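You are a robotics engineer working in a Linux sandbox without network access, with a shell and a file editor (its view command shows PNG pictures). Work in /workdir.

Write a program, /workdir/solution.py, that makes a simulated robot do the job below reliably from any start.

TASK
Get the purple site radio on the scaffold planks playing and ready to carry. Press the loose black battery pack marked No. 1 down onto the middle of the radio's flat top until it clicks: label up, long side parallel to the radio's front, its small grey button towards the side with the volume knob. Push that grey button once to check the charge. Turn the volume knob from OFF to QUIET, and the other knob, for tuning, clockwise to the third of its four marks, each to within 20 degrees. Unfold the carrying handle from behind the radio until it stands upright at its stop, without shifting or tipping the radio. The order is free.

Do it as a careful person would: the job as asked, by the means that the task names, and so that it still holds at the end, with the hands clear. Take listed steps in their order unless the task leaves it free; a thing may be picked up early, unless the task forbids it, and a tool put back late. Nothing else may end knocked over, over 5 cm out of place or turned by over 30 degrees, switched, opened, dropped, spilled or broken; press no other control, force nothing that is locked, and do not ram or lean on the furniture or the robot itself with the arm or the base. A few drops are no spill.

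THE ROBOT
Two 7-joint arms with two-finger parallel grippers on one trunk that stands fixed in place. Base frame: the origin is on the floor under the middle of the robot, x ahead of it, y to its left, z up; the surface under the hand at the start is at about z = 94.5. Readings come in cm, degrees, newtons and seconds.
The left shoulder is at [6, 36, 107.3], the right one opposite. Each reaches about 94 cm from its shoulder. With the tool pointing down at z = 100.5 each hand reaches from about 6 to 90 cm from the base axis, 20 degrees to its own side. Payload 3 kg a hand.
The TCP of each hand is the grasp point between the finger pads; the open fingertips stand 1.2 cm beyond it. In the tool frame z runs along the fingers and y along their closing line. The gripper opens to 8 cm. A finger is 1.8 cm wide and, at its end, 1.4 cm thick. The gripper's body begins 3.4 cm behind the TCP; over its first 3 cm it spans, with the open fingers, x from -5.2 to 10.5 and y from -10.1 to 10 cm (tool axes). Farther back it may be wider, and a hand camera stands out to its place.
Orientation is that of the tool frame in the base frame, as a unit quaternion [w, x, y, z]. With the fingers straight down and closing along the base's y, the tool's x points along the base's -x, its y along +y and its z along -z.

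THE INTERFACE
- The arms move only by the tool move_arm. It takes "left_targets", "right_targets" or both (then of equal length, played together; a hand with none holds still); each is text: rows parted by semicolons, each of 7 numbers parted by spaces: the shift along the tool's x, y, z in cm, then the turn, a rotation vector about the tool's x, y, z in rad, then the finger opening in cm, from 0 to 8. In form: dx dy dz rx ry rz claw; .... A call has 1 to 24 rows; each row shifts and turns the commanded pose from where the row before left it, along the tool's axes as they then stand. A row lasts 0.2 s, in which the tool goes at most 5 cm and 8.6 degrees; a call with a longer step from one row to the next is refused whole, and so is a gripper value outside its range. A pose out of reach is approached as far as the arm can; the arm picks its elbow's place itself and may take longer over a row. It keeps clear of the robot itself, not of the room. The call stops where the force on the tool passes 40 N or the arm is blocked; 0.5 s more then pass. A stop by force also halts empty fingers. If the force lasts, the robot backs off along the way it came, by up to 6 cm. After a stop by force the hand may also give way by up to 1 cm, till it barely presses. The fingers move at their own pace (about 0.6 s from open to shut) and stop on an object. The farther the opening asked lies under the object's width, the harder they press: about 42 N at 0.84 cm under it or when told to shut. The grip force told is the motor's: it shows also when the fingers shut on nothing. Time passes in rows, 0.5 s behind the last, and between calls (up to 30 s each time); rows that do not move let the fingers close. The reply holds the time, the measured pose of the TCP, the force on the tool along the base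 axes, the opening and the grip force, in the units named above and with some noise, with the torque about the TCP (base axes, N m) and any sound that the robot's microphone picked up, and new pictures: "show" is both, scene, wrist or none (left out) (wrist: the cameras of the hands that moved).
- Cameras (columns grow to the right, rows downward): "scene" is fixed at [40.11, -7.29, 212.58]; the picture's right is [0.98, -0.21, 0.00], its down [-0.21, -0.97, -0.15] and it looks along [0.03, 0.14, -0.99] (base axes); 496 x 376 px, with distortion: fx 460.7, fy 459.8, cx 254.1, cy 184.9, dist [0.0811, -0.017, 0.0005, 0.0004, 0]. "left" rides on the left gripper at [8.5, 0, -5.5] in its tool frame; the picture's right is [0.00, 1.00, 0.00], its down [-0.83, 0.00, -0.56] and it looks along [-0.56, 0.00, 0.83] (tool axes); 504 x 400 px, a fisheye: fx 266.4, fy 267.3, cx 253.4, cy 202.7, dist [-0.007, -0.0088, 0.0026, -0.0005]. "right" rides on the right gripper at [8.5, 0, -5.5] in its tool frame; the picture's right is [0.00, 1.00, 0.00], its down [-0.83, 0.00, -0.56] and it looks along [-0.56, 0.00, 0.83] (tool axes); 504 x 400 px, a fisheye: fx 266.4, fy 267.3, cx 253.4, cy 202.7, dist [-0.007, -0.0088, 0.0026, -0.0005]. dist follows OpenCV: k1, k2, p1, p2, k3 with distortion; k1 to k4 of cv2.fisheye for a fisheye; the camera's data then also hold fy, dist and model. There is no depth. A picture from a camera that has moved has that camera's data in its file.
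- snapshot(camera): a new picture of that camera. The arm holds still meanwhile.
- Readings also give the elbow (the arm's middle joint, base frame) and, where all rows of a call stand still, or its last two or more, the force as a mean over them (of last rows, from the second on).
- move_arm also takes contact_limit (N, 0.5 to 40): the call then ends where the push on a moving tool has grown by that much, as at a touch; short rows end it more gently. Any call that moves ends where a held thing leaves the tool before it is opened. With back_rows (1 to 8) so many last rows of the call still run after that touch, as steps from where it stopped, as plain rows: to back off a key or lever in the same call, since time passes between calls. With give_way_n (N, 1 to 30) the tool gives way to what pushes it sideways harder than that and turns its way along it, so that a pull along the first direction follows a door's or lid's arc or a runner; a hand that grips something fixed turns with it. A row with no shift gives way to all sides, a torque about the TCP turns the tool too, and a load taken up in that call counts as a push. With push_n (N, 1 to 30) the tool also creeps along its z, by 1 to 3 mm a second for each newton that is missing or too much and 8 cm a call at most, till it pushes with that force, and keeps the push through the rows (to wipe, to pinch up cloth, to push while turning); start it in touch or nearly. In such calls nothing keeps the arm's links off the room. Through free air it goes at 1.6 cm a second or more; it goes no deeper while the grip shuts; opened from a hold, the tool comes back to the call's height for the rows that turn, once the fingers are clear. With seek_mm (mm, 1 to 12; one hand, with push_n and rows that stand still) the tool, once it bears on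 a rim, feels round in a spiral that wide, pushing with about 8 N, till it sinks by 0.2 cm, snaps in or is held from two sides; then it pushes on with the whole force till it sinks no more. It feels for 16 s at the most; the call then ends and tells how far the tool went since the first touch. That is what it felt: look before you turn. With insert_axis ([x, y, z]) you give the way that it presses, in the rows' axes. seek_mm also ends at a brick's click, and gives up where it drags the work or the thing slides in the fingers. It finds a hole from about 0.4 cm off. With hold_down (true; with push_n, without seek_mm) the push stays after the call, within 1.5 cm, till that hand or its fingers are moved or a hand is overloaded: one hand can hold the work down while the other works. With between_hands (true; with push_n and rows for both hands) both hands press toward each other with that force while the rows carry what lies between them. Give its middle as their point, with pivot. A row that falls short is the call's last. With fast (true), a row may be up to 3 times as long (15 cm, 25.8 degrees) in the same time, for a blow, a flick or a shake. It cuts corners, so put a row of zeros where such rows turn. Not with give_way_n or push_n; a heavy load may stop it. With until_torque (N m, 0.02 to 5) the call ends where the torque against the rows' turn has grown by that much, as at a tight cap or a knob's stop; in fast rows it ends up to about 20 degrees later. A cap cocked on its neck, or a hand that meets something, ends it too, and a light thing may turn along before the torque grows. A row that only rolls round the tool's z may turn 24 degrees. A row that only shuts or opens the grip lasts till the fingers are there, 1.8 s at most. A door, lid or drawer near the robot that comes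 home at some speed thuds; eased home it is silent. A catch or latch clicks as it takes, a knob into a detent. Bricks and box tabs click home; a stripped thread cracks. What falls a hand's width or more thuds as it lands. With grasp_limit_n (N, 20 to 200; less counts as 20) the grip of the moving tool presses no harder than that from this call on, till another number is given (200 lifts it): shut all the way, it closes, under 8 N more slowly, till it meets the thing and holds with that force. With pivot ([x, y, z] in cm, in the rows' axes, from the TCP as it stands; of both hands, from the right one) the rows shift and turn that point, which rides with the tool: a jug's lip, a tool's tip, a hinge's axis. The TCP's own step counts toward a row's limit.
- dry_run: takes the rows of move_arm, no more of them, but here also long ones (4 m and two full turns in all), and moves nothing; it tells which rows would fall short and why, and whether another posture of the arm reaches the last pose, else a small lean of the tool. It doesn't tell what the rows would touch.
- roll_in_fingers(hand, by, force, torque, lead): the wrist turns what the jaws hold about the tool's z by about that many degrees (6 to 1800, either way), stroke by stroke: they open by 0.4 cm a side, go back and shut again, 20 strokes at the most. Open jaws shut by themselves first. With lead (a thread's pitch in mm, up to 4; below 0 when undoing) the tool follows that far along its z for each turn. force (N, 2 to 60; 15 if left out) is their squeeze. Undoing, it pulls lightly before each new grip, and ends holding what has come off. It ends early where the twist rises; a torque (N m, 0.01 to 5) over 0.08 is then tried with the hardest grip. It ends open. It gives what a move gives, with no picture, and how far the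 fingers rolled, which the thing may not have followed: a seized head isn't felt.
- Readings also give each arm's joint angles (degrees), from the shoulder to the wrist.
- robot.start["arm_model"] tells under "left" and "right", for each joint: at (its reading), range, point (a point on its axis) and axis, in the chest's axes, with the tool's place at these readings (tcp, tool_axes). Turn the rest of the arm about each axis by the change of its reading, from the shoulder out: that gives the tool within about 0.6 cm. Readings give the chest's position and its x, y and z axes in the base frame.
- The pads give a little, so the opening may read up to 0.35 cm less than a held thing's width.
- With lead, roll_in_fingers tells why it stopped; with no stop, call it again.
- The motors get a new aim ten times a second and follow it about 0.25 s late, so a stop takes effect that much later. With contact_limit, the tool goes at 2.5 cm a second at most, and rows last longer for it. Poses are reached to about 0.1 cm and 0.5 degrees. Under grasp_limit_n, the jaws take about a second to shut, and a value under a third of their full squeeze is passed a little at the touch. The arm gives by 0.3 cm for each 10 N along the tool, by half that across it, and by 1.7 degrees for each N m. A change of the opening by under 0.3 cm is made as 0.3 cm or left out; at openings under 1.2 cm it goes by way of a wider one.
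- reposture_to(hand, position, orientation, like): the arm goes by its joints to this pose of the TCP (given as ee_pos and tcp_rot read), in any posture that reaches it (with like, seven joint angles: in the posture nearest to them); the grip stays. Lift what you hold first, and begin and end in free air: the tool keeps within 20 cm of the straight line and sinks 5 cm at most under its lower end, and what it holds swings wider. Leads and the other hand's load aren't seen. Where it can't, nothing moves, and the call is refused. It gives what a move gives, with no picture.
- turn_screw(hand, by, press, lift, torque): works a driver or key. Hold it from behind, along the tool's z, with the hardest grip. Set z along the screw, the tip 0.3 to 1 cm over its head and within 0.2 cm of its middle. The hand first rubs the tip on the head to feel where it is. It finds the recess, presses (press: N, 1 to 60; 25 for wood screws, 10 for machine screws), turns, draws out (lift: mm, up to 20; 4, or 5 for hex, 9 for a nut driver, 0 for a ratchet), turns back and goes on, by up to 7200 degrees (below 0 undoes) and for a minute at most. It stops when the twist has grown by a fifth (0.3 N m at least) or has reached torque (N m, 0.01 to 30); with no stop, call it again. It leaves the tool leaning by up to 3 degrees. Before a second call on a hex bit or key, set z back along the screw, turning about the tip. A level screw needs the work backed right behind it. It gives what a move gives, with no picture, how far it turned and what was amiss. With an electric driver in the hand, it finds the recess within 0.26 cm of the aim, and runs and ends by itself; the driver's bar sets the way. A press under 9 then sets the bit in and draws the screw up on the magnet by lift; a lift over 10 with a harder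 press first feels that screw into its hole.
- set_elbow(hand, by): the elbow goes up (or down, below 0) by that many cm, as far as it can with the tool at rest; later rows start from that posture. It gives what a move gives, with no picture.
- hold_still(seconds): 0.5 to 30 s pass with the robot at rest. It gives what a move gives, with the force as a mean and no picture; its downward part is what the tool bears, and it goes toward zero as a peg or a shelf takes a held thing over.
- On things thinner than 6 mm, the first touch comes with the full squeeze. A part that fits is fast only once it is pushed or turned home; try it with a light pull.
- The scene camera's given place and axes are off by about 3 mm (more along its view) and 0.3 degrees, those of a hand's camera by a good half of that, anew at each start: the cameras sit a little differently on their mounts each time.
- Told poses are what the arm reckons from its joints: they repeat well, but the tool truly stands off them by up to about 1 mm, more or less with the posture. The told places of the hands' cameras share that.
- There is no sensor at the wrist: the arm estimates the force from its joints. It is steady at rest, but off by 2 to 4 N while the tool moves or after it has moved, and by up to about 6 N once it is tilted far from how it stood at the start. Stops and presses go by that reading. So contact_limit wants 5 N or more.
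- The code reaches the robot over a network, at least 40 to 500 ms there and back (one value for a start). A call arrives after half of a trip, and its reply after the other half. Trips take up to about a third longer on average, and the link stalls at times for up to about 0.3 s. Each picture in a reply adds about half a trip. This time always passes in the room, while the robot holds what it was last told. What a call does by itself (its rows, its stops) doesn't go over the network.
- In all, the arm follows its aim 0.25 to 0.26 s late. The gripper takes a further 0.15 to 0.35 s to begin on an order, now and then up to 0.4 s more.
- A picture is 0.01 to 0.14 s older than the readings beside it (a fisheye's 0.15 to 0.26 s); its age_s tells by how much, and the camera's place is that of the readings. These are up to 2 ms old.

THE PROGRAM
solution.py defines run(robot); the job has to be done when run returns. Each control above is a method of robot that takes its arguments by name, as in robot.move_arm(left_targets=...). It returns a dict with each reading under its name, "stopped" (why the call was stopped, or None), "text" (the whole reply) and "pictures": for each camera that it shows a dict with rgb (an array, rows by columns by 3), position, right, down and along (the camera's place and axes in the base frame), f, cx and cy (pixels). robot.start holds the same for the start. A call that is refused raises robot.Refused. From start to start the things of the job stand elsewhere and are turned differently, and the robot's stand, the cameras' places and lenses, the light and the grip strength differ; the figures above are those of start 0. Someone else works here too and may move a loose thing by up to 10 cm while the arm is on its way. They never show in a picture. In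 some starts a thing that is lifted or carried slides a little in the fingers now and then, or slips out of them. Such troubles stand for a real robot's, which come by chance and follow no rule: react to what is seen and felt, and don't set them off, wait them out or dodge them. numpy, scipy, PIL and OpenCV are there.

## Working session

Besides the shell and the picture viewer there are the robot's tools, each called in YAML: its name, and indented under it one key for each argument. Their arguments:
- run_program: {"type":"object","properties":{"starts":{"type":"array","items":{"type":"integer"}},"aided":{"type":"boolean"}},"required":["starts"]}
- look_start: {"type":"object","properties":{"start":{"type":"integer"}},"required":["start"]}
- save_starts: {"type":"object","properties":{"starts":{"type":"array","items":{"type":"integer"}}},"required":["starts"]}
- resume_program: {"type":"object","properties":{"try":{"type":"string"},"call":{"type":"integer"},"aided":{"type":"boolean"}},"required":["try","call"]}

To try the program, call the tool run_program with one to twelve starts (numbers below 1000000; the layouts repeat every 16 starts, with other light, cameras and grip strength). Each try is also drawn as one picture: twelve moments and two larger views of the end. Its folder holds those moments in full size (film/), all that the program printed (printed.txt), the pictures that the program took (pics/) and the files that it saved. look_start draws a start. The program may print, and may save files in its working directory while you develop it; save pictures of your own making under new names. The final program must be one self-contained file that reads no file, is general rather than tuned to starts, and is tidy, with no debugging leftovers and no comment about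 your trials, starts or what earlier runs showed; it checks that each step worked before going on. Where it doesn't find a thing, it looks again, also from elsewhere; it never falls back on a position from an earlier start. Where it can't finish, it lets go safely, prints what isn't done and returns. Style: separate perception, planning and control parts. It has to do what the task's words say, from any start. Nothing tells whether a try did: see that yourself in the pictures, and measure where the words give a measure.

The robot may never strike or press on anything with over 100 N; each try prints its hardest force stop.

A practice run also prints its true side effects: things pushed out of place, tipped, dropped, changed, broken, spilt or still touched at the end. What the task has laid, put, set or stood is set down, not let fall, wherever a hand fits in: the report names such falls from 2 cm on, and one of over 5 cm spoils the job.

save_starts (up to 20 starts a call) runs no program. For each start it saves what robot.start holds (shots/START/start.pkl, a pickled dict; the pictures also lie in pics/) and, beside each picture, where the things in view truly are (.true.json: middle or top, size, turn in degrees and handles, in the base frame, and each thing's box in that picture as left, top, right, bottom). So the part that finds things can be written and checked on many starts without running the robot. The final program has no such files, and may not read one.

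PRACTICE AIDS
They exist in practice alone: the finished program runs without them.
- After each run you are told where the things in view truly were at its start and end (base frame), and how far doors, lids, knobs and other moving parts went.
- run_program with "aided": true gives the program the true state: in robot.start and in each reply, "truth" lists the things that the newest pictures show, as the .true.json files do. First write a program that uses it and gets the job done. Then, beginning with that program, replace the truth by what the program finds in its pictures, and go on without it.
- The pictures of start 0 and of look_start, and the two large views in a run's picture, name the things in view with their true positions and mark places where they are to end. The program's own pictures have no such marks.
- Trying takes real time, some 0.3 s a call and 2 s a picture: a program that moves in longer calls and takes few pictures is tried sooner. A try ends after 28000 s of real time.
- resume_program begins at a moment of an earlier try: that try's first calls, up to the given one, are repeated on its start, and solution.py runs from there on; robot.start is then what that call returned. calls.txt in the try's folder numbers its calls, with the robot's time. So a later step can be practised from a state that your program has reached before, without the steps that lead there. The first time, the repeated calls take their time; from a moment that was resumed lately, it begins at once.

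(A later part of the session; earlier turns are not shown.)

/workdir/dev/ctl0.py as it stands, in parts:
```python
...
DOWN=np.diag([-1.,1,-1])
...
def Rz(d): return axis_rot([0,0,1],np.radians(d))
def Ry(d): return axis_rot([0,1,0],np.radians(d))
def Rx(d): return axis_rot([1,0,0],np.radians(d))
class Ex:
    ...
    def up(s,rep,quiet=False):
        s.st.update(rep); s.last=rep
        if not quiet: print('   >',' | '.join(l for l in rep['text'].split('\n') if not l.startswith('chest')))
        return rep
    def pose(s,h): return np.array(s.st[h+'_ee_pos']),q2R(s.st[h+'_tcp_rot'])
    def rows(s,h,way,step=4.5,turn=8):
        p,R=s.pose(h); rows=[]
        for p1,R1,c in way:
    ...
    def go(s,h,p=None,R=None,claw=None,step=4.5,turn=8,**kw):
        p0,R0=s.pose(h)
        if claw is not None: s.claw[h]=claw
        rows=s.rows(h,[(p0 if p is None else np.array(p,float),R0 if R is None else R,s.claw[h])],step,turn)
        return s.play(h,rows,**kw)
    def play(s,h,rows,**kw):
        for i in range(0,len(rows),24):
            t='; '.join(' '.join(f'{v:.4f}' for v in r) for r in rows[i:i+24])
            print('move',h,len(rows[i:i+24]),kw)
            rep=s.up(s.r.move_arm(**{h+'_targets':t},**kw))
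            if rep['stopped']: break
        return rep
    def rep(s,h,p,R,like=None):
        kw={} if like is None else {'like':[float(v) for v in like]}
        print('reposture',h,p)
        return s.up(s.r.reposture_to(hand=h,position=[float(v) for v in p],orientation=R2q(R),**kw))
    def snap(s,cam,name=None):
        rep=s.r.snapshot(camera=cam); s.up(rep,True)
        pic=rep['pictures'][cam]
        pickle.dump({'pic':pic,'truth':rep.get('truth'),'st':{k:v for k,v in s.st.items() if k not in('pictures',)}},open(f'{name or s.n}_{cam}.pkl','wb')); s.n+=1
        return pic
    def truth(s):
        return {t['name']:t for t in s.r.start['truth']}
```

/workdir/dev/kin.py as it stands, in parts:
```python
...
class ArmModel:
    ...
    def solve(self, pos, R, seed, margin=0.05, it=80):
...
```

View /tmp/a.png

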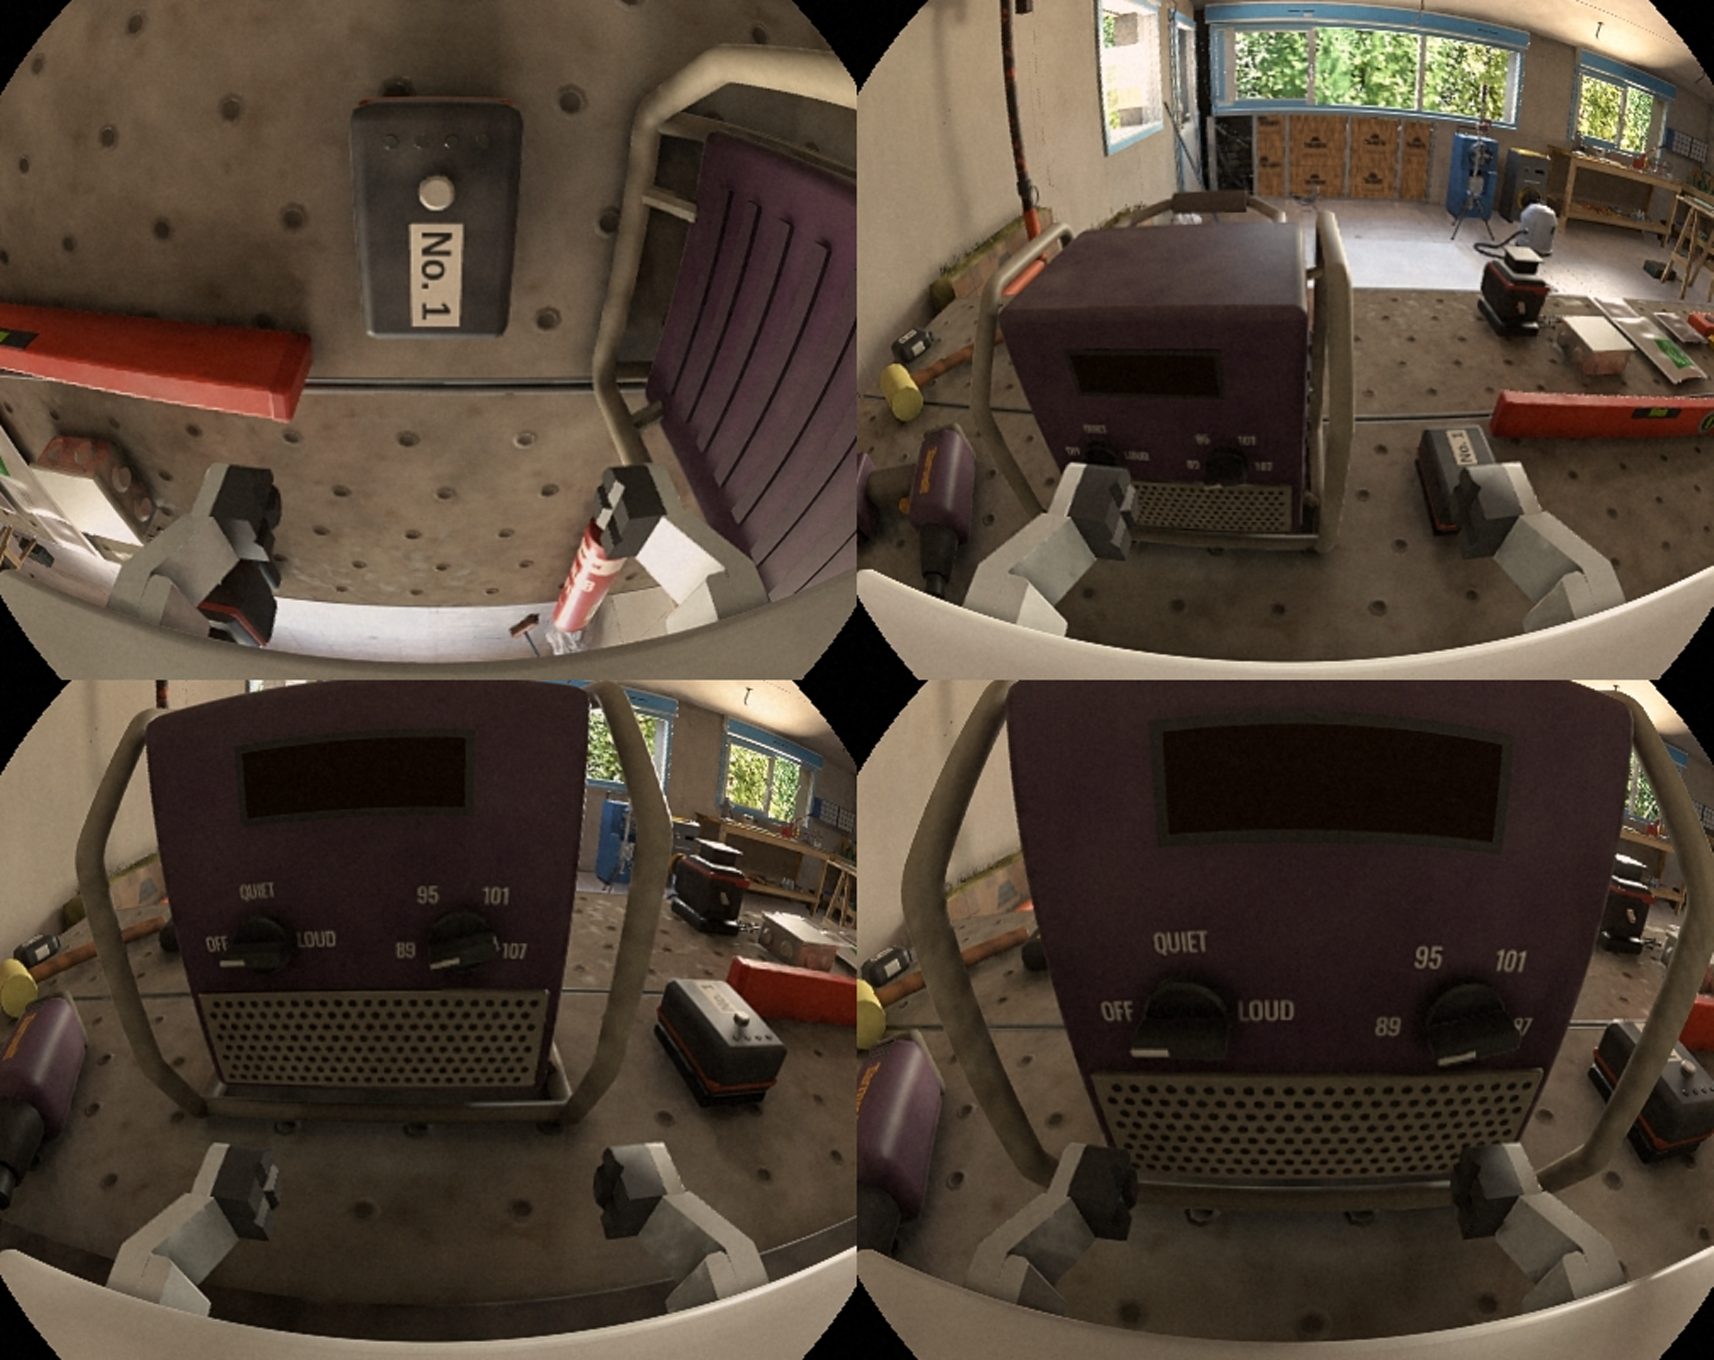

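```bash
cd /workdir; grep 'time_s: 7.1' -B1 runs/002_start0/printed.txt | tr '|' '\n' | grep -v left_; python3 - <<'EOF'
import pickle
for n in ['bat1','top0','front1']:
    d=pickle.load(open(f'runs/002_start0/{n}_right.pkl','rb'))
    print(n,[t for t in d['truth'] if 'batt' in t['name'] or 'site' in t['name']], d['st']['stopped'], list(d['st'].keys()) if n=='bat1' else '')
EOF
```

```text
move right 9 {}
   > time_s: 7.1 
 right_ee_pos: [54.33, 3.28, 134.66] 
 right_tcp_rot: [0.0, -0.001, 1.0, 0.0] 
 right_force: [1.2, -0.5, -1.0] 
 right_torque: [0.04, 0.07, -0.01] 
 right_grip_width: 7.99 
 right_finger_force: 0.0 
 right_joint angles: [34.2, 32.6, 12.7, 28.8, -7.8, 119.0, 41.1] 
 right_elbow: [24.7, -21.1, 129.59] 
 right hand out of reach, approached as far as the arm can: row 7 (row 7: the arm is stretched; short by 4.0 cm and 0.0 degrees) 
 right joints allow a turn about the tool's z of: [80.0, -250.0]
bat1 [{'name': 'site radio', 'centre': [54.3, 11.0, 108.3], 'size': [27.2, 22.3, 28.0], 'yaw': -90.0, 'tilt': 0, 'foot_top_z': [94.3, 122.3]}, {'name': 'battery gauge button', 'centre': [51.0, -13.0, 100.7], 'moves': 'slides', 'axis': [0.0, 0.0, -1.0], 'now': -0.0, 'shut_open': [0.0, 0.3]}, {'name': 'battery pack', 'centre': [53.0, -13.0, 97.4], 'size': [11.2, 7.2, 5.8], 'yaw': 0.0, 'tilt': 0, 'foot_top_z': [94.5, 100.3]}] None ['stopped', 'text', 'time_s', 'left_ee_pos', 'left_tcp_rot', 'left_force', 'left_torque', 'left_grip_width', 'left_finger_force', 'left_joint angles', 'left_elbow', 'right_ee_pos', 'right_tcp_rot', 'right_force', 'right_torque', 'right_grip_width', 'right_finger_force', 'right_joint angles', 'right_elbow', 'chest position', 'chest axes', 'truth', 'arm_model', "left joints allow a turn about the tool's z of", "right joints allow a turn about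 the tool's z of", 'taken']
top0 [{'name': 'site radio', 'centre': [54.3, 14.6, 108.3], 'size': [27.2, 22.3, 28.0], 'yaw': -90.0, 'tilt': 0, 'foot_top_z': [94.3, 122.3]}, {'name': 'battery gauge button', 'centre': [51.0, -13.0, 100.7], 'moves': 'slides', 'axis': [0.0, 0.0, -1.0], 'now': -0.0, 'shut_open': [0.0, 0.3]}, {'name': 'battery pack', 'centre': [53.0, -13.0, 97.4], 'size': [11.2, 7.2, 5.8], 'yaw': 0.0, 'tilt': 0, 'foot_top_z': [94.5, 100.3]}] None 
front1 [{'name': 'site radio', 'centre': [54.3, 14.6, 108.3], 'size': [27.2, 22.3, 28.0], 'yaw': -90.0, 'tilt': 0, 'foot_top_z': [94.3, 122.3]}, {'name': 'battery gauge button', 'centre': [51.0, -13.0, 100.7], 'moves': 'slides', 'axis': [0.0, 0.0, -1.0], 'now': -0.0, 'shut_open': [0.0, 0.3]}, {'name': 'battery pack', 'centre': [53.0, -13.0, 97.4], 'size': [11.2, 7.2, 5.8], 'yaw': 0.0, 'tilt': 0, 'foot_top_z': [94.5, 100.3]}] None 
```

```bash
cd /workdir/dev && cat > cam.py <<'EOF'
import numpy as np, cv2
class Cam:
    def __init__(s,p):
        s.rgb=np.asarray(p['rgb']); s.pos=np.array(p['position'],float)
        s.R=np.array([p['right'],p['down'],p['along']],float)
        s.f=np.array([p['f'],p.get('fy',p['f'])]); s.c=np.array([p['cx'],p['cy']]); s.k=np.array(p.get('dist',[0]*5),float); s.fish=p.get('model')=='fisheye'
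    def project(s,P):
        P=np.asarray(P,float); v=(P-s.pos)@s.R.T; k=s.k
        if s.fish:
            r=np.hypot(v[...,0],v[...,1])+1e-9; t=np.arctan2(r,v[...,2]); t2=t*t
            xy=v[...,:2]*(t*(1+t2*(k[0]+t2*(k[1]+t2*(k[2]+t2*k[3]))))/r)[...,None]
        else:
            x,y=v[...,0]/v[...,2],v[...,1]/v[...,2]; r2=np.minimum(x*x+y*y,2); g=1+r2*(k[0]+r2*(k[1]+r2*k[4]))
            xy=np.stack([x*g+2*k[2]*x*y+k[3]*(r2+2*x*x),y*g+k[2]*(r2+2*y*y)+2*k[3]*x*y],-1)
        return xy*s.f+s.c
    def ray(s,uv):
        uv=np.array(uv,float).reshape(-1,1,2); K=np.array([[s.f[0],0,s.c[0]],[0,s.f[1],s.c[1]],[0,0,1]])
        n=(cv2.fisheye.undistortPoints(uv,K,s.k[:4]) if s.fish else cv2.undistortPoints(uv,K,s.k)).reshape(-1,2)
        d=np.c_[n,np.ones(len(n))]@s.R
        return d/np.linalg.norm(d,axis=1,keepdims=True)
    def hit(s,uv,p0,n):
        d=s.ray(uv); n=np.array(n,float); return s.pos+d*(((np.array(p0)-s.pos)@n)/(d@n))[:,None]
    def plane(s,o,u,v,ur,vr,res):
        a,b=np.meshgrid(np.arange(ur[0],ur[1],res),np.arange(vr[0],vr[1],res))
        P=np.array(o,float)+a[...,None]*np.array(u,float)+b[...,None]*np.array(v,float)
        m=s.project(P).astype(np.float32)
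        return cv2.remap(s.rgb,m[...,0],m[...,1],cv2.INTER_CUBIC)
def grid(im,ur,vr,res,step,fu=lambda a:a,fv=lambda a:a,col=(0,255,255)):
    im=im.copy(); ov=im.copy()
    for a in np.arange(np.ceil(ur[0]/step)*step,ur[1],step):
        x=int(round((a-ur[0])/res)); cv2.line(ov,(x,0),(x,im.shape[0]),col,1); cv2.putText(im,f'{fu(a):g}',(x+1,10),0,0.35,col,1);cv2.putText(ov,f'{fu(a):g}',(x+1,10),0,0.35,col,1)
    for a in np.arange(np.ceil(vr[0]/step)*step,vr[1],step):
        y=int(round((a-vr[0])/res)); cv2.line(ov,(0,y),(im.shape[1],y),col,1); cv2.putText(im,f'{fv(a):g}',(0,y-2),0,0.35,col,1);cv2.putText(ov,f'{fv(a):g}',(0,y-2),0,0.35,col,1)
    return cv2.addWeighted(im,0.75,ov,0.25,0)
def gam(im,g=0.6): return (255*(im/255.)**g).astype(np.uint8)
def save(f,im): cv2.imwrite(f,im[...,::-1])
def tile(ims,cols):
    h=max(i.shape[0] for i in ims); w=max(i.shape[1] for i in ims)
    ims=[cv2.copyMakeBorder(i,0,h-i.shape[0],0,w-i.shape[1],0) for i in ims]
    while len(ims)%cols: ims.append(np.zeros_like(ims[0]))
    return np.vstack([np.hstack(ims[i:i+cols]) for i in range(0,len(ims),cols)])
EOF
cat > t2.py <<'EOF'
import pickle
from cam import *
ims=[]
for s in [3,4,8,13,5,6]:
    d=pickle.load(open(f'../shots/{s}/start.pkl','rb'))
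    C=Cam(d['pictures']['scene' if s!=8 else 'right'])
    ur,vr=(-40,45),(-90,-20)
    im=C.plane([0,0,100.3],[0,-1,0],[-1,0,0],ur,vr,0.17)
    ims.append(grid(gam(im),ur,vr,0.17,10,lambda a:-a,lambda a:-a))
save('/tmp/a.png',tile(ims,3))
EOF
python3 t2.py
```

```text
(no output)
```

View /tmp/a.png

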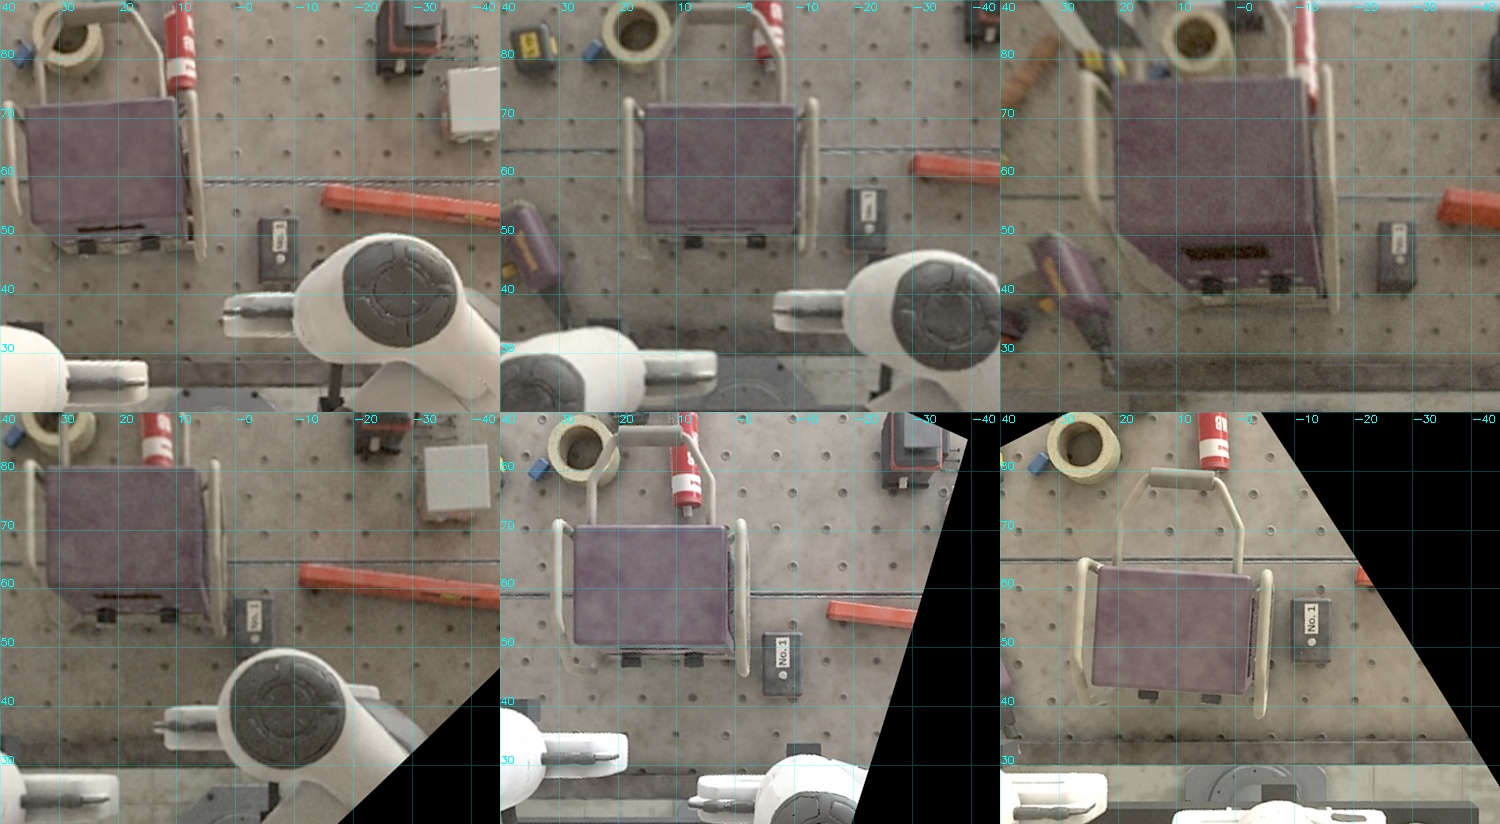

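```bash
cd /workdir/dev && cat > t3.py <<'EOF'
import pickle
from cam import *
ims=[]
R='../runs/002_start0/'
for n in ['front1','front3']:
    C=Cam(pickle.load(open(R+n+'_right.pkl','rb'))['pic'])
    ur,vr=(-15,15),(-16,14)
    im=C.plane([47.2,14.68,108],[0,-1,0],[0,0,-1],ur,vr,0.04)
    ims.append(grid(gam(im),ur,vr,0.04,2,lambda a:-a,lambda a:-a))
save('/tmp/a.png',tile(ims,2))
EOF
python3 t3.py
```

```text
(no output)
```

View /tmp/a.png

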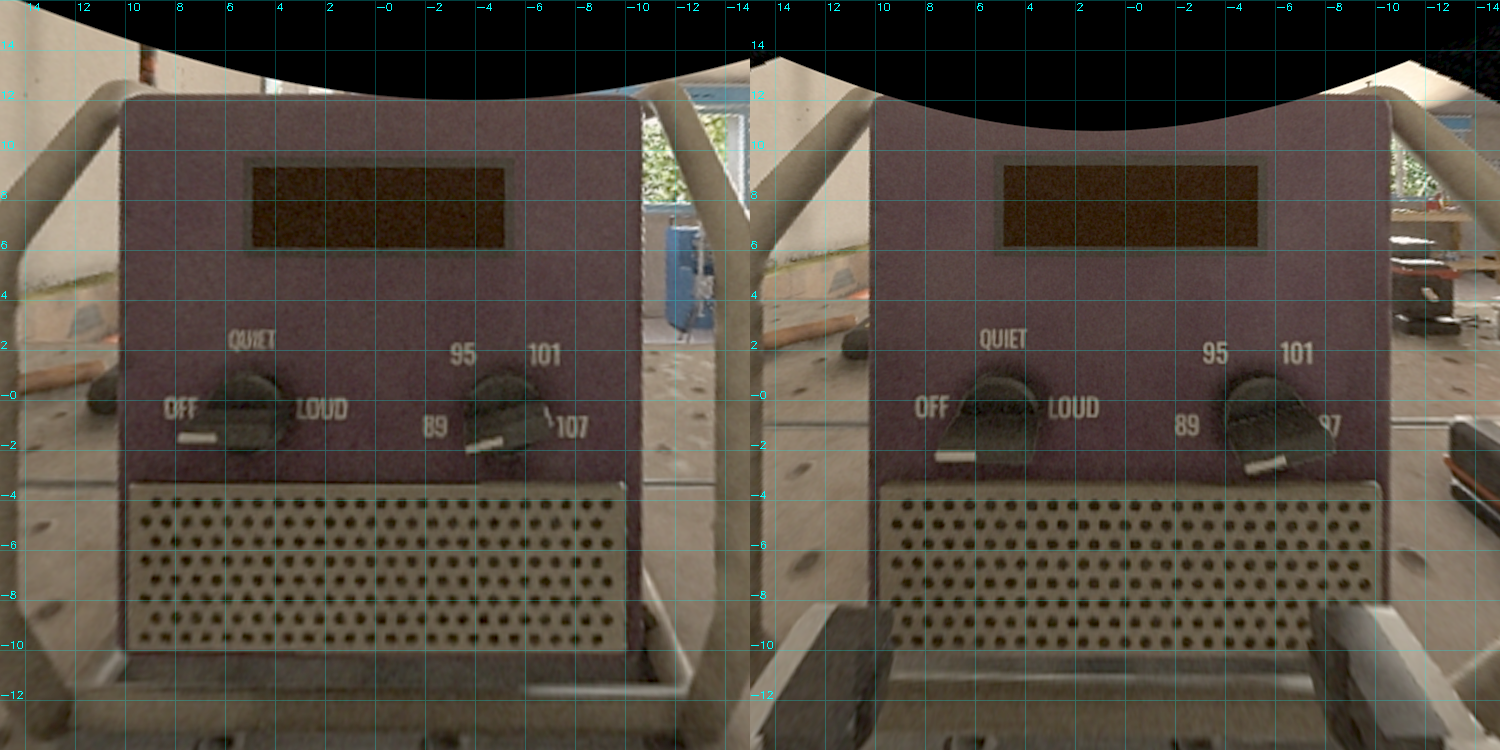

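```bash
cd /workdir/dev && cat > t4.py <<'EOF'
import pickle,json,numpy as np
from kin import *
exec(open('ctl0.py').read().split('class Ex')[0])
np.set_printoptions(precision=0,suppress=True,linewidth=160)
d=pickle.load(open('../shots/0/start.pkl','rb'))
A={h:ArmModel(d,h) for h in('left','right')}
rng=np.random.default_rng(0)
def best(h,p,R):
    out=[]
    for k in range(12):
        q=A[h].solve(np.array(p,float),R,A[h].at+rng.normal(0,0.5,7)*(k>0))
        if q is not None: out.append(q)
    return max(out,key=lambda q:q[3]) if out else None
for s in range(16):
    T={t['name']:t for t in json.load(open(f'../shots/{s}/pics/000_scene.true.json'))['things']}
    c=np.array(T['site radio']['centre']); yaw=T['site radio']['yaw']+90
    r=[]
    for lean in [0,10,20,30,40]:
        R=Rz(yaw)@Rx(lean)@Rz(-90)@DOWN
        q=best('right',[c[0]+0.4,c[1],126.5],R)
        r.append(None if q is None else int(np.degrees(q[3])))
    q=best('left',[c[0],c[1],128],Rz(90)@DOWN)
    print(s,c,'right j4 by lean',r,'left',np.degrees(q))
print(R)
EOF
python3 t4.py
```

```text
0 [ 54.  11. 108.] right j4 by lean [None, None, 71, 82, 92] left [-44.  -4.  68.  89.   3.  92. 115.]
1 [ 52.  16. 108.] right j4 by lean [None, None, None, None, 85] left [ 12.  -8.  10.  97.   1.  91. 112.]
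2 [ 52.  16. 108.] right j4 by lean [None, None, None, 75, 87] left [  6.  -9.  16.  97.   2.  91. 111.]
3 [ 55.  19. 108.] right j4 by lean [None, None, None, None, None] left [ 13.  -5.   6.  94.   1.  91. 109.]
4 [ 57.   1. 108.] right j4 by lean [67, 73, 83, 92, 98] left [-96. -28. 108.  68.  27. 101. 110.]
5 [ 57.  11. 108.] right j4 by lean [None, None, 65, 76, 86] left [ 21.   2.   5.  85.  -0.  93. 116.]
6 [ 51.   8. 108.] right j4 by lean [64, 74, 87, 93, 104] left [-65. -32.  72.  90.  30.  99. 100.]
7 [ 57.  13. 108.] right j4 by lean [None, None, None, None, 83] left [ 18.   1.   6.  87.  -0.  92. 114.]
8 [ 47.  -4. 108.] right j4 by lean [96, 101, 108, 113, 119] left [-66. -27.  87.  81.  28.  99. 116.]
9 [ 53.  11. 108.] right j4 by lean [None, 64, 77, 87, 95] left [-10.  -5.  36.  92.   3.  92. 116.]
10 [ 52.  17. 108.] right j4 by lean [None, None, None, 77, 89] left [ 25. -11.  -2. 100.  -0.  91. 113.]
11 [ 57.  12. 108.] right j4 by lean [None, None, 62, 75, 85] left [ 30.   1.  -5.  86.   0.  93. 115.]
12 [ 53.  11. 108.] right j4 by lean [46, 63, 76, None, 94] left [-26.  -6.  51.  92.   4.  92. 115.]
13 [ 62.  16. 108.] right j4 by lean [None, None, None, 48, 63] left [ 38.   9. -21.  77.   3.  95. 108.]
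14 [ 57.   9. 108.] right j4 by lean [None, 58, None, None, 90] left [-83. -29.  87.  80.  29. 100.  99.]
15 [ 57.   9. 108.] right j4 by lean [36, 58, None, 78, 90] left [ 65.   6. -40.  82.   4.  94. 116.]
[[-0.  1.  0.]
 [ 1.  0.  1.]
 [ 1.  0. -1.]]
```

```bash
cd /workdir/dev && python3 - <<'EOF'
s=open('ctl0.py').read()
s=s.replace("""        if not quiet: print('   >',' | '.join(l for l in rep['text'].split('\\n') if not l.startswith('chest')))""",
"""        if not quiet:
            h=s.h; known=('time_s','left_','right_','chest','left joints','right joints')
            extra=[l for l in rep['text'].split('\\n') if not l.startswith(known)]
            s.log('   >',rep['time_s'],rep[h+'_ee_pos'],'F',rep[h+'_force'],'T',rep[h+'_torque'],'w',rep[h+'_grip_width'],rep[h+'_finger_force'],'q',rep[h+'_joint angles'],rep['stopped'] or '',extra or '')""")
s=s.replace("print('move',h,len(rows[i:i+24]),kw)","s.h=h; s.log('move',h,len(rows[i:i+24]),kw)").replace("print('reposture',h,p)","s.h=h; s.log('reposture',h,p)")
s=s.replace("    def pose(s,h)","    def log(s,*a): print(*a,file=open('log.txt','a'))\n    def pose(s,h)")
s=s.replace("rep=s.r.snapshot(camera=cam)","s.r.hold_still(seconds=0.5); rep=s.r.snapshot(camera=cam)")
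s=s.replace("        return pic\n","        s.T={t['name']:t for t in rep.get('truth') or []}\n        s.log('snap',name,[(t['name'][:14],t['centre'],t.get('yaw',t.get('now')),t.get('tilt')) for t in s.T.values() if 'radio' in t['name'] or 'batt' in t['name']])\n        return pic\n")
s+='''    def still(s,h,n=3,claw=None,**kw):
        if claw is not None: s.claw[h]=claw
        return s.play(h,[np.r_[np.zeros(6),s.claw[h]]]*n,**kw)
'''
open('ctl0.py','w').write(s)
EOF
cat > e2.py <<'EOF'
def run(robot):
    E=Ex(robot)
    T=E.truth(); c=np.array(T['site radio']['centre']); b=np.array([48,-8,100.3])
    E.go('left',[40,30,140])
    E.go('left',[c[0],c[1],135]); E.snap('left','top0')
    E.go('left',[c[0],c[1],135],Rz(-90)@DOWN); E.snap('left','top1')
    E.go('left',[c[0]+10,c[1]+5,132],Ry(-25)@DOWN); E.snap('left','top2')
    E.go('left',[c[0]+18,c[1],130],Ry(-20)@DOWN); E.snap('left','top3')
    E.go('left',[35,25,135],DOWN)
    E.go('left',[33,20,128],DOWN)
    S=Rx(90)@Rz(90)@DOWN
    E.go('right',[45,-25,135],Rz(90)@DOWN)
    E.go('right',[45,-25,130],Rx(45)@Rz(90)@DOWN)
    E.go('right',[45,-22,118],S); E.snap('right','side0')
    E.go('right',[55,-22,112],S); E.snap('right','side1')
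    E.go('right',[40,-15,130],Rx(110)@Rz(90)@DOWN); E.snap('right','side2')
    E.go('right',[42,-25,130],S)
    E.go('right',[48,-20,125],Rz(90)@DOWN)
    E.go('left',[25,40,140],DOWN)
    G=Rx(15)@Rz(90)@DOWN
    E.go('right',[48,-12,110],G,claw=6.6); E.snap('right','drag0')
    E.go('right',[48,-8,103],G); E.snap('right','drag1')
    E.go('right',[48,-8,100],G,step=0.4,contact_limit=6); E.still('right')
    p,R=E.pose('right')
    E.go('right',p+[0,0,-0.25],G); E.still('right')
    for k in range(3):
        p,R=E.pose('right')
        E.go('right',p+[0,-2,0],G,step=0.4); E.still('right'); E.snap('right',f'drag{k+2}')
    p,R=E.pose('right')
    E.go('right',p+[0,0,8],G); E.snap('right','drag5')
EOF
cat kin.py ctl0.py e2.py > ../solution.py
```

```text
(no output)
```

run_program:
  starts: [5]
  aided: true

```text
start 5: the program ran to its end; ended at 63 s after 54 calls; force stops 0; side effects: none; picture: runs/003_start5/film.png
truly, at the start (base frame, cm): site radio middle [56.6, 11.3, 108.3], turned -90.0 degrees; battery gauge button middle [46.0, -8.0, 100.7], slid to -0.0 (shut 0.0, open 0.3); radio volume knob middle [48.5, 16.3, 108.0], turned to 0.0 degrees (shut 0.0, open 180.0); radio tuning knob middle [48.5, 6.3, 108.0], turned to 0.0 degrees (shut 0.0, open 210.0); radio carrying handle middle [76.2, 11.3, 118.8], turned to -0.0 degrees (shut 0.0, open 90.0)
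truly, at the end (base frame, cm): site radio middle [56.6, 11.3, 108.3], turned -90.0 degrees; battery gauge button middle [46.0, -9.2, 100.7], slid to -0.0 (shut 0.0, open 0.3); radio volume knob middle [48.5, 16.3, 108.0], turned to 0.0 degrees (shut 0.0, open 180.0); radio tuning knob middle [48.5, 6.3, 108.0], turned to 0.0 degrees (shut 0.0, open 210.0); radio carrying handle middle [76.2, 11.3, 118.8], turned to -0.0 degrees (shut 0.0, open 90.0); battery pack middle [48.0, -9.2, 97.4], turned 0.0 degrees; laser pendulum switch middle [78.7, -28.4, 100.9], turned to -0.0 degrees (shut 0.0, open 60.0); junction box middle [73.5, -42.7, 97.1], turned 3.0 degrees; laser level middle [85.0, -30.5, 101.1], turned 0.0 degrees; screw gun bit middle [28.2, 42.8, 98.2], turned to -0.2 degrees (shut 0.0, open 360.0); spirit level middle [53.0, -55.7, 97.4], turned -97.0 degrees; drywall screw middle [82.9, -38.0, 94.8], turned -2.0 degrees
truly, parts that move: battery gauge button slides from 0 (shut) to 3 (open) mm: -0 at the start, -0 to -0 on the way, -0 at the end; radio volume knob turns from 0 (shut) to 180 (open) degrees: 0 at the start, 0 to 0 on the way, 0 at the end; radio tuning knob turns from 0 (shut) to 210 (open) degrees: 0 at the start, 0 to 0 on the way, 0 at the end; radio carrying handle turns from 0 (shut) to 90 (open) degrees: -0 at the start, -0 to -0 on the way, -0 at the end; bit case lid turns from 0 (shut) to 120 (open) degrees: -0 at the start, -0 to -0 on the way, -0 at the end; screw gun bit turns from 0 (shut) to 360 (open) degrees: -0.2 at the start, -0.2 to -0.2 on the way, -0.2 at the end; laser pendulum switch turns from 0 (shut) to 60 (open) degrees: -0 at the start, -0 to -0 on the way, -0 at the end
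```

```bash
cd /workdir; grep -n 'reach\|limit:' runs/003_start5/log.txt | cut -c1-330; sed -n '/snap drag1/,$p' runs/003_start5/log.txt | cut -c1-290; cat > dev/show.py <<'EOF'
import sys,pickle
from cam import *
out,sc,cols,run=sys.argv[1],float(sys.argv[2]),int(sys.argv[3]),sys.argv[4]
ims=[gam(pickle.load(open(f'{run}/{n}.pkl','rb'))['pic']['rgb'],0.75) for n in sys.argv[5:]]
save(out,cv2.resize(tile(ims,cols),None,fx=sc,fy=sc,interpolation=cv2.INTER_CUBIC))
EOF
cd dev; python3 show.py /tmp/a.png 1.15 3 ../runs/003_start5 top0_left top1_left top3_left side0_right side1_right side2_right drag1_right drag2_right drag4_right
```

```text
snap drag1 [('site radio', [56.6, 11.3, 108.3], -90.0, 0), ('battery gauge ', [46.0, -8.0, 100.7], -0.0, None), ('radio volume k', [48.5, 16.3, 108.0], 0.0, None), ('radio tuning k', [48.5, 6.3, 108.0], 0.0, None), ('radio carrying', [76.2, 11.3, 118.8], -0.0, None), ('battery pack', [48.0
move right 8 {'contact_limit': 6}
   > 46.0 [47.93, -7.99, 101.7] F [2.4, -2.5, 0.7] T [0.09, 0.23, 0.43] w 6.6 0.0 q [50.4, -7.2, -19.4, 137.4, 15.9, 42.5, -70.0] stopped in row 6 (right hand): the force on the tool changed by as much as was asked; the commanded pose now lies on the row's line, as far along as the tool go
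move right 3 {}
   > 47.2 [47.92, -7.98, 101.7] F [2.2, -2.3, 0.2] T [0.1, 0.21, 0.42] w 6.6 0.0 q [50.4, -7.2, -19.4, 137.4, 15.9, 42.4, -70.0]  
move right 1 {}
   > 47.9 [47.96, -7.97, 101.7] F [2.0, -2.2, 3.6] T [-0.15, 0.25, 0.34] w 6.6 0.1 q [50.3, -7.0, -19.3, 137.2, 15.4, 42.7, -69.5]  
move right 3 {}
   > 49.1 [47.96, -7.97, 101.7] F [1.9, -2.1, 3.5] T [-0.14, 0.25, 0.35] w 6.6 0.0 q [50.3, -7.0, -19.3, 137.2, 15.4, 42.7, -69.5]  
move right 5 {}
   > 50.7 [48.0, -9.86, 101.7] F [1.7, 3.1, 6.4] T [-0.02, 0.4, 0.12] w 6.6 0.1 q [49.2, -8.6, -20.1, 138.8, 14.9, 42.9, -71.2]  
move right 3 {}
   > 51.8 [48.0, -9.87, 101.7] F [1.1, 2.4, 6.6] T [-0.03, 0.42, 0.1] w 6.6 0.4 q [49.2, -8.6, -20.1, 138.8, 14.8, 43.0, -71.1]  
snap drag2 [('site radio', [56.6, 11.3, 108.3], -90.0, 0), ('battery gauge ', [46.0, -8.5, 100.7], -0.0, None), ('radio volume k', [48.5, 16.3, 108.0], 0.0, None), ('radio tuning k', [48.5, 6.3, 108.0], 0.0, None), ('radio carrying', [76.2, 11.3, 118.8], -0.0, None), ('battery pack', [48.0
move right 5 {}
   > 54.5 [48.0, -11.91, 101.69] F [0.6, 3.4, 6.5] T [-0.17, 0.43, -0.01] w 6.6 0.1 q [48.0, -10.4, -21.2, 140.4, 14.3, 43.4, -73.4]  
move right 3 {}
   > 55.7 [47.99, -11.94, 101.69] F [-0.2, 2.7, 6.8] T [-0.19, 0.4, -0.01] w 6.6 0.1 q [47.9, -10.4, -21.2, 140.4, 14.2, 43.4, -73.4]  
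snap drag3 [('site radio', [56.6, 11.3, 108.3], -90.0, 0), ('battery gauge ', [46.0, -9.0, 100.7], -0.0, None), ('radio volume k', [48.5, 16.3, 108.0], 0.0, None), ('radio tuning k', [48.5, 6.3, 108.0], 0.0, None), ('radio carrying', [76.2, 11.3, 118.8], -0.0, None), ('battery pack', [48.0
move right 5 {}
   > 58.5 [47.97, -14.01, 101.38] F [0.8, -0.7, 1.0] T [-0.17, 0.34, 0.26] w 6.6 0.1 q [46.5, -11.7, -22.0, 141.9, 13.1, 43.6, -74.3]  
move right 3 {}
   > 59.7 [47.98, -13.98, 101.38] F [1.1, -0.7, 0.8] T [-0.16, 0.37, 0.27] w 6.6 0.1 q [46.6, -11.6, -22.0, 141.9, 13.0, 43.6, -74.3]  
snap drag4 [('site radio', [56.6, 11.3, 108.3], -90.0, 0), ('battery gauge ', [46.0, -9.2, 100.7], -0.0, None), ('radio volume k', [48.5, 16.3, 108.0], 0.0, None), ('radio tuning k', [48.5, 6.3, 108.0], 0.0, None), ('radio carrying', [76.2, 11.3, 118.8], -0.0, None), ('battery pack', [48.0
move right 2 {}
   > 62.0 [47.97, -14.03, 109.43] F [1.2, -1.2, 0.4] T [-0.09, 0.08, 0.06] w 6.6 0.0 q [44.7, -18.0, -20.0, 135.6, 9.1, 55.2, -69.5]  
snap drag5 [('site radio', [56.6, 11.3, 108.3], -90.0, 0), ('battery gauge ', [46.0, -9.2, 100.7], -0.0, None), ('radio volume k', [48.5, 16.3, 108.0], 0.0, None), ('radio tuning k', [48.5, 6.3, 108.0], 0.0, None), ('radio carrying', [76.2, 11.3, 118.8], -0.0, None), ('battery pack', [48.0
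```

View /tmp/a.png

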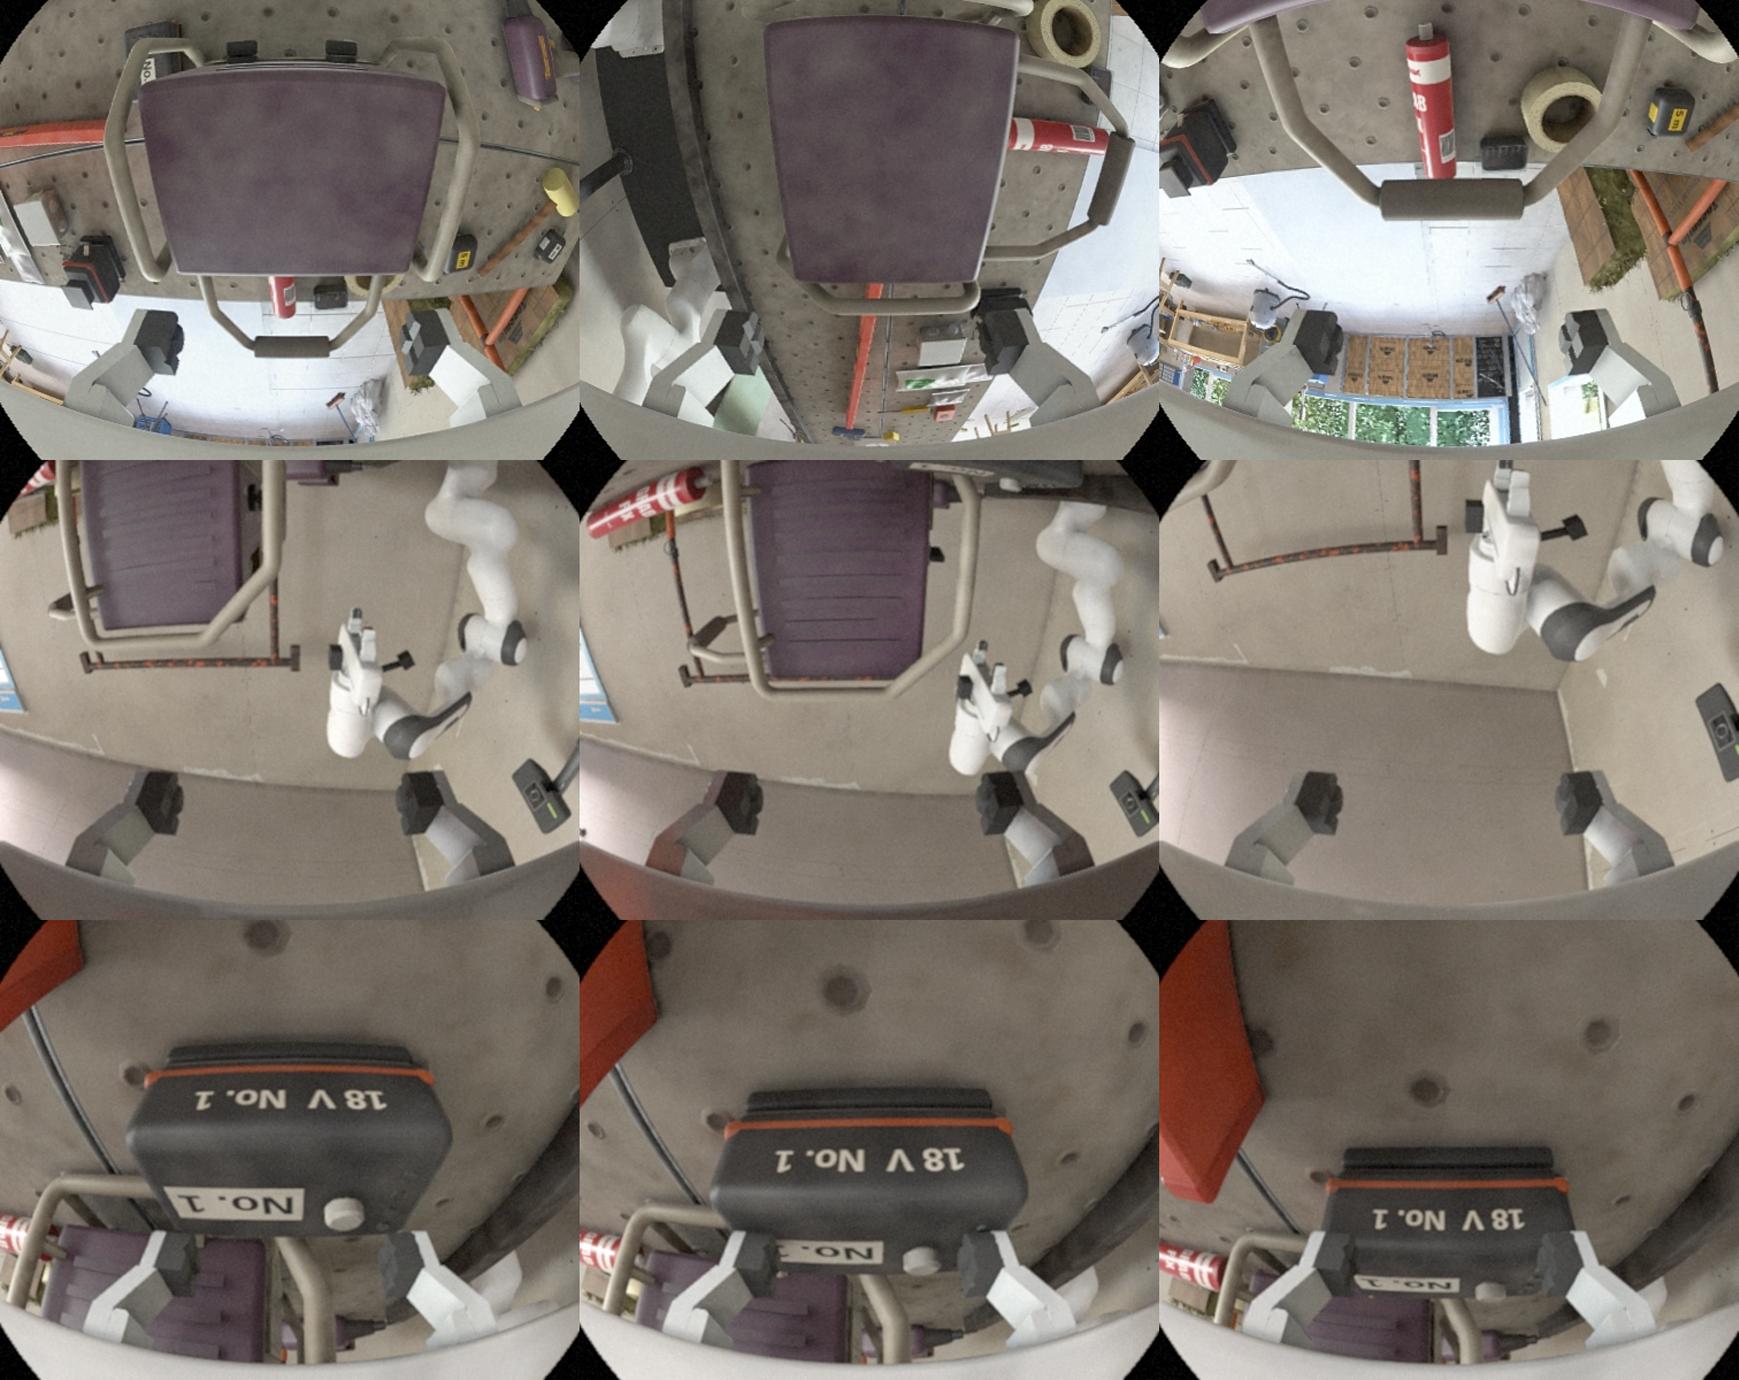

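```bash
cd /workdir/dev && cat > t5.py <<'EOF'
import pickle
from cam import *
R='../runs/003_start5/'
L=lambda n:Cam(pickle.load(open(R+n+'.pkl','rb'))['pic'])
ims=[]
ur,vr=(-15,15),(-26,14)
for n,z in [('top0_left',120.3),('top1_left',120.3),('top2_left',118.8)]:
    ims.append(grid(gam(L(n).plane([56.6,11.3,z],[0,-1,0],[-1,0,0],ur,vr,0.055)),ur,vr,0.055,2,lambda a:-a,lambda a:-a))
ur,vr=(-15,15),(-18,12)
for n in ['side0_right','side1_right']:
    ims.append(grid(gam(L(n).plane([56.6,11.3-12.8,108],[1,0,0],[0,0,-1],ur,vr,0.055)),ur,vr,0.055,2,lambda a:a,lambda a:-a))
ur,vr=(-15,15),(-28,2)
ims.append(grid(gam(L('side2_right').plane([33,20,128],[1,0,0],[0,0,-1],ur,vr,0.055)),ur,vr,0.055,2,lambda a:a,lambda a:-a))
save('/tmp/a.png',tile(ims,3)[:1290])
EOF
python3 t5.py; python3 - <<'EOF'
import pickle
d=pickle.load(open('/workdir/runs/003_start5/drag5_right.pkl','rb'))
for t in d['truth']:
    if 'level' in t['name']: print(t)
EOF
```

```text
{'name': 'laser level', 'centre': [85.0, -30.5, 101.1], 'size': [11.2, 10.3, 13.3], 'yaw': 0.0, 'tilt': 0, 'foot_top_z': [94.5, 107.8]}
{'name': 'spirit level', 'centre': [53.0, -55.7, 97.4], 'size': [80.0, 2.4, 5.8], 'yaw': -97.0, 'tilt': 0, 'foot_top_z': [94.5, 100.3]}
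```

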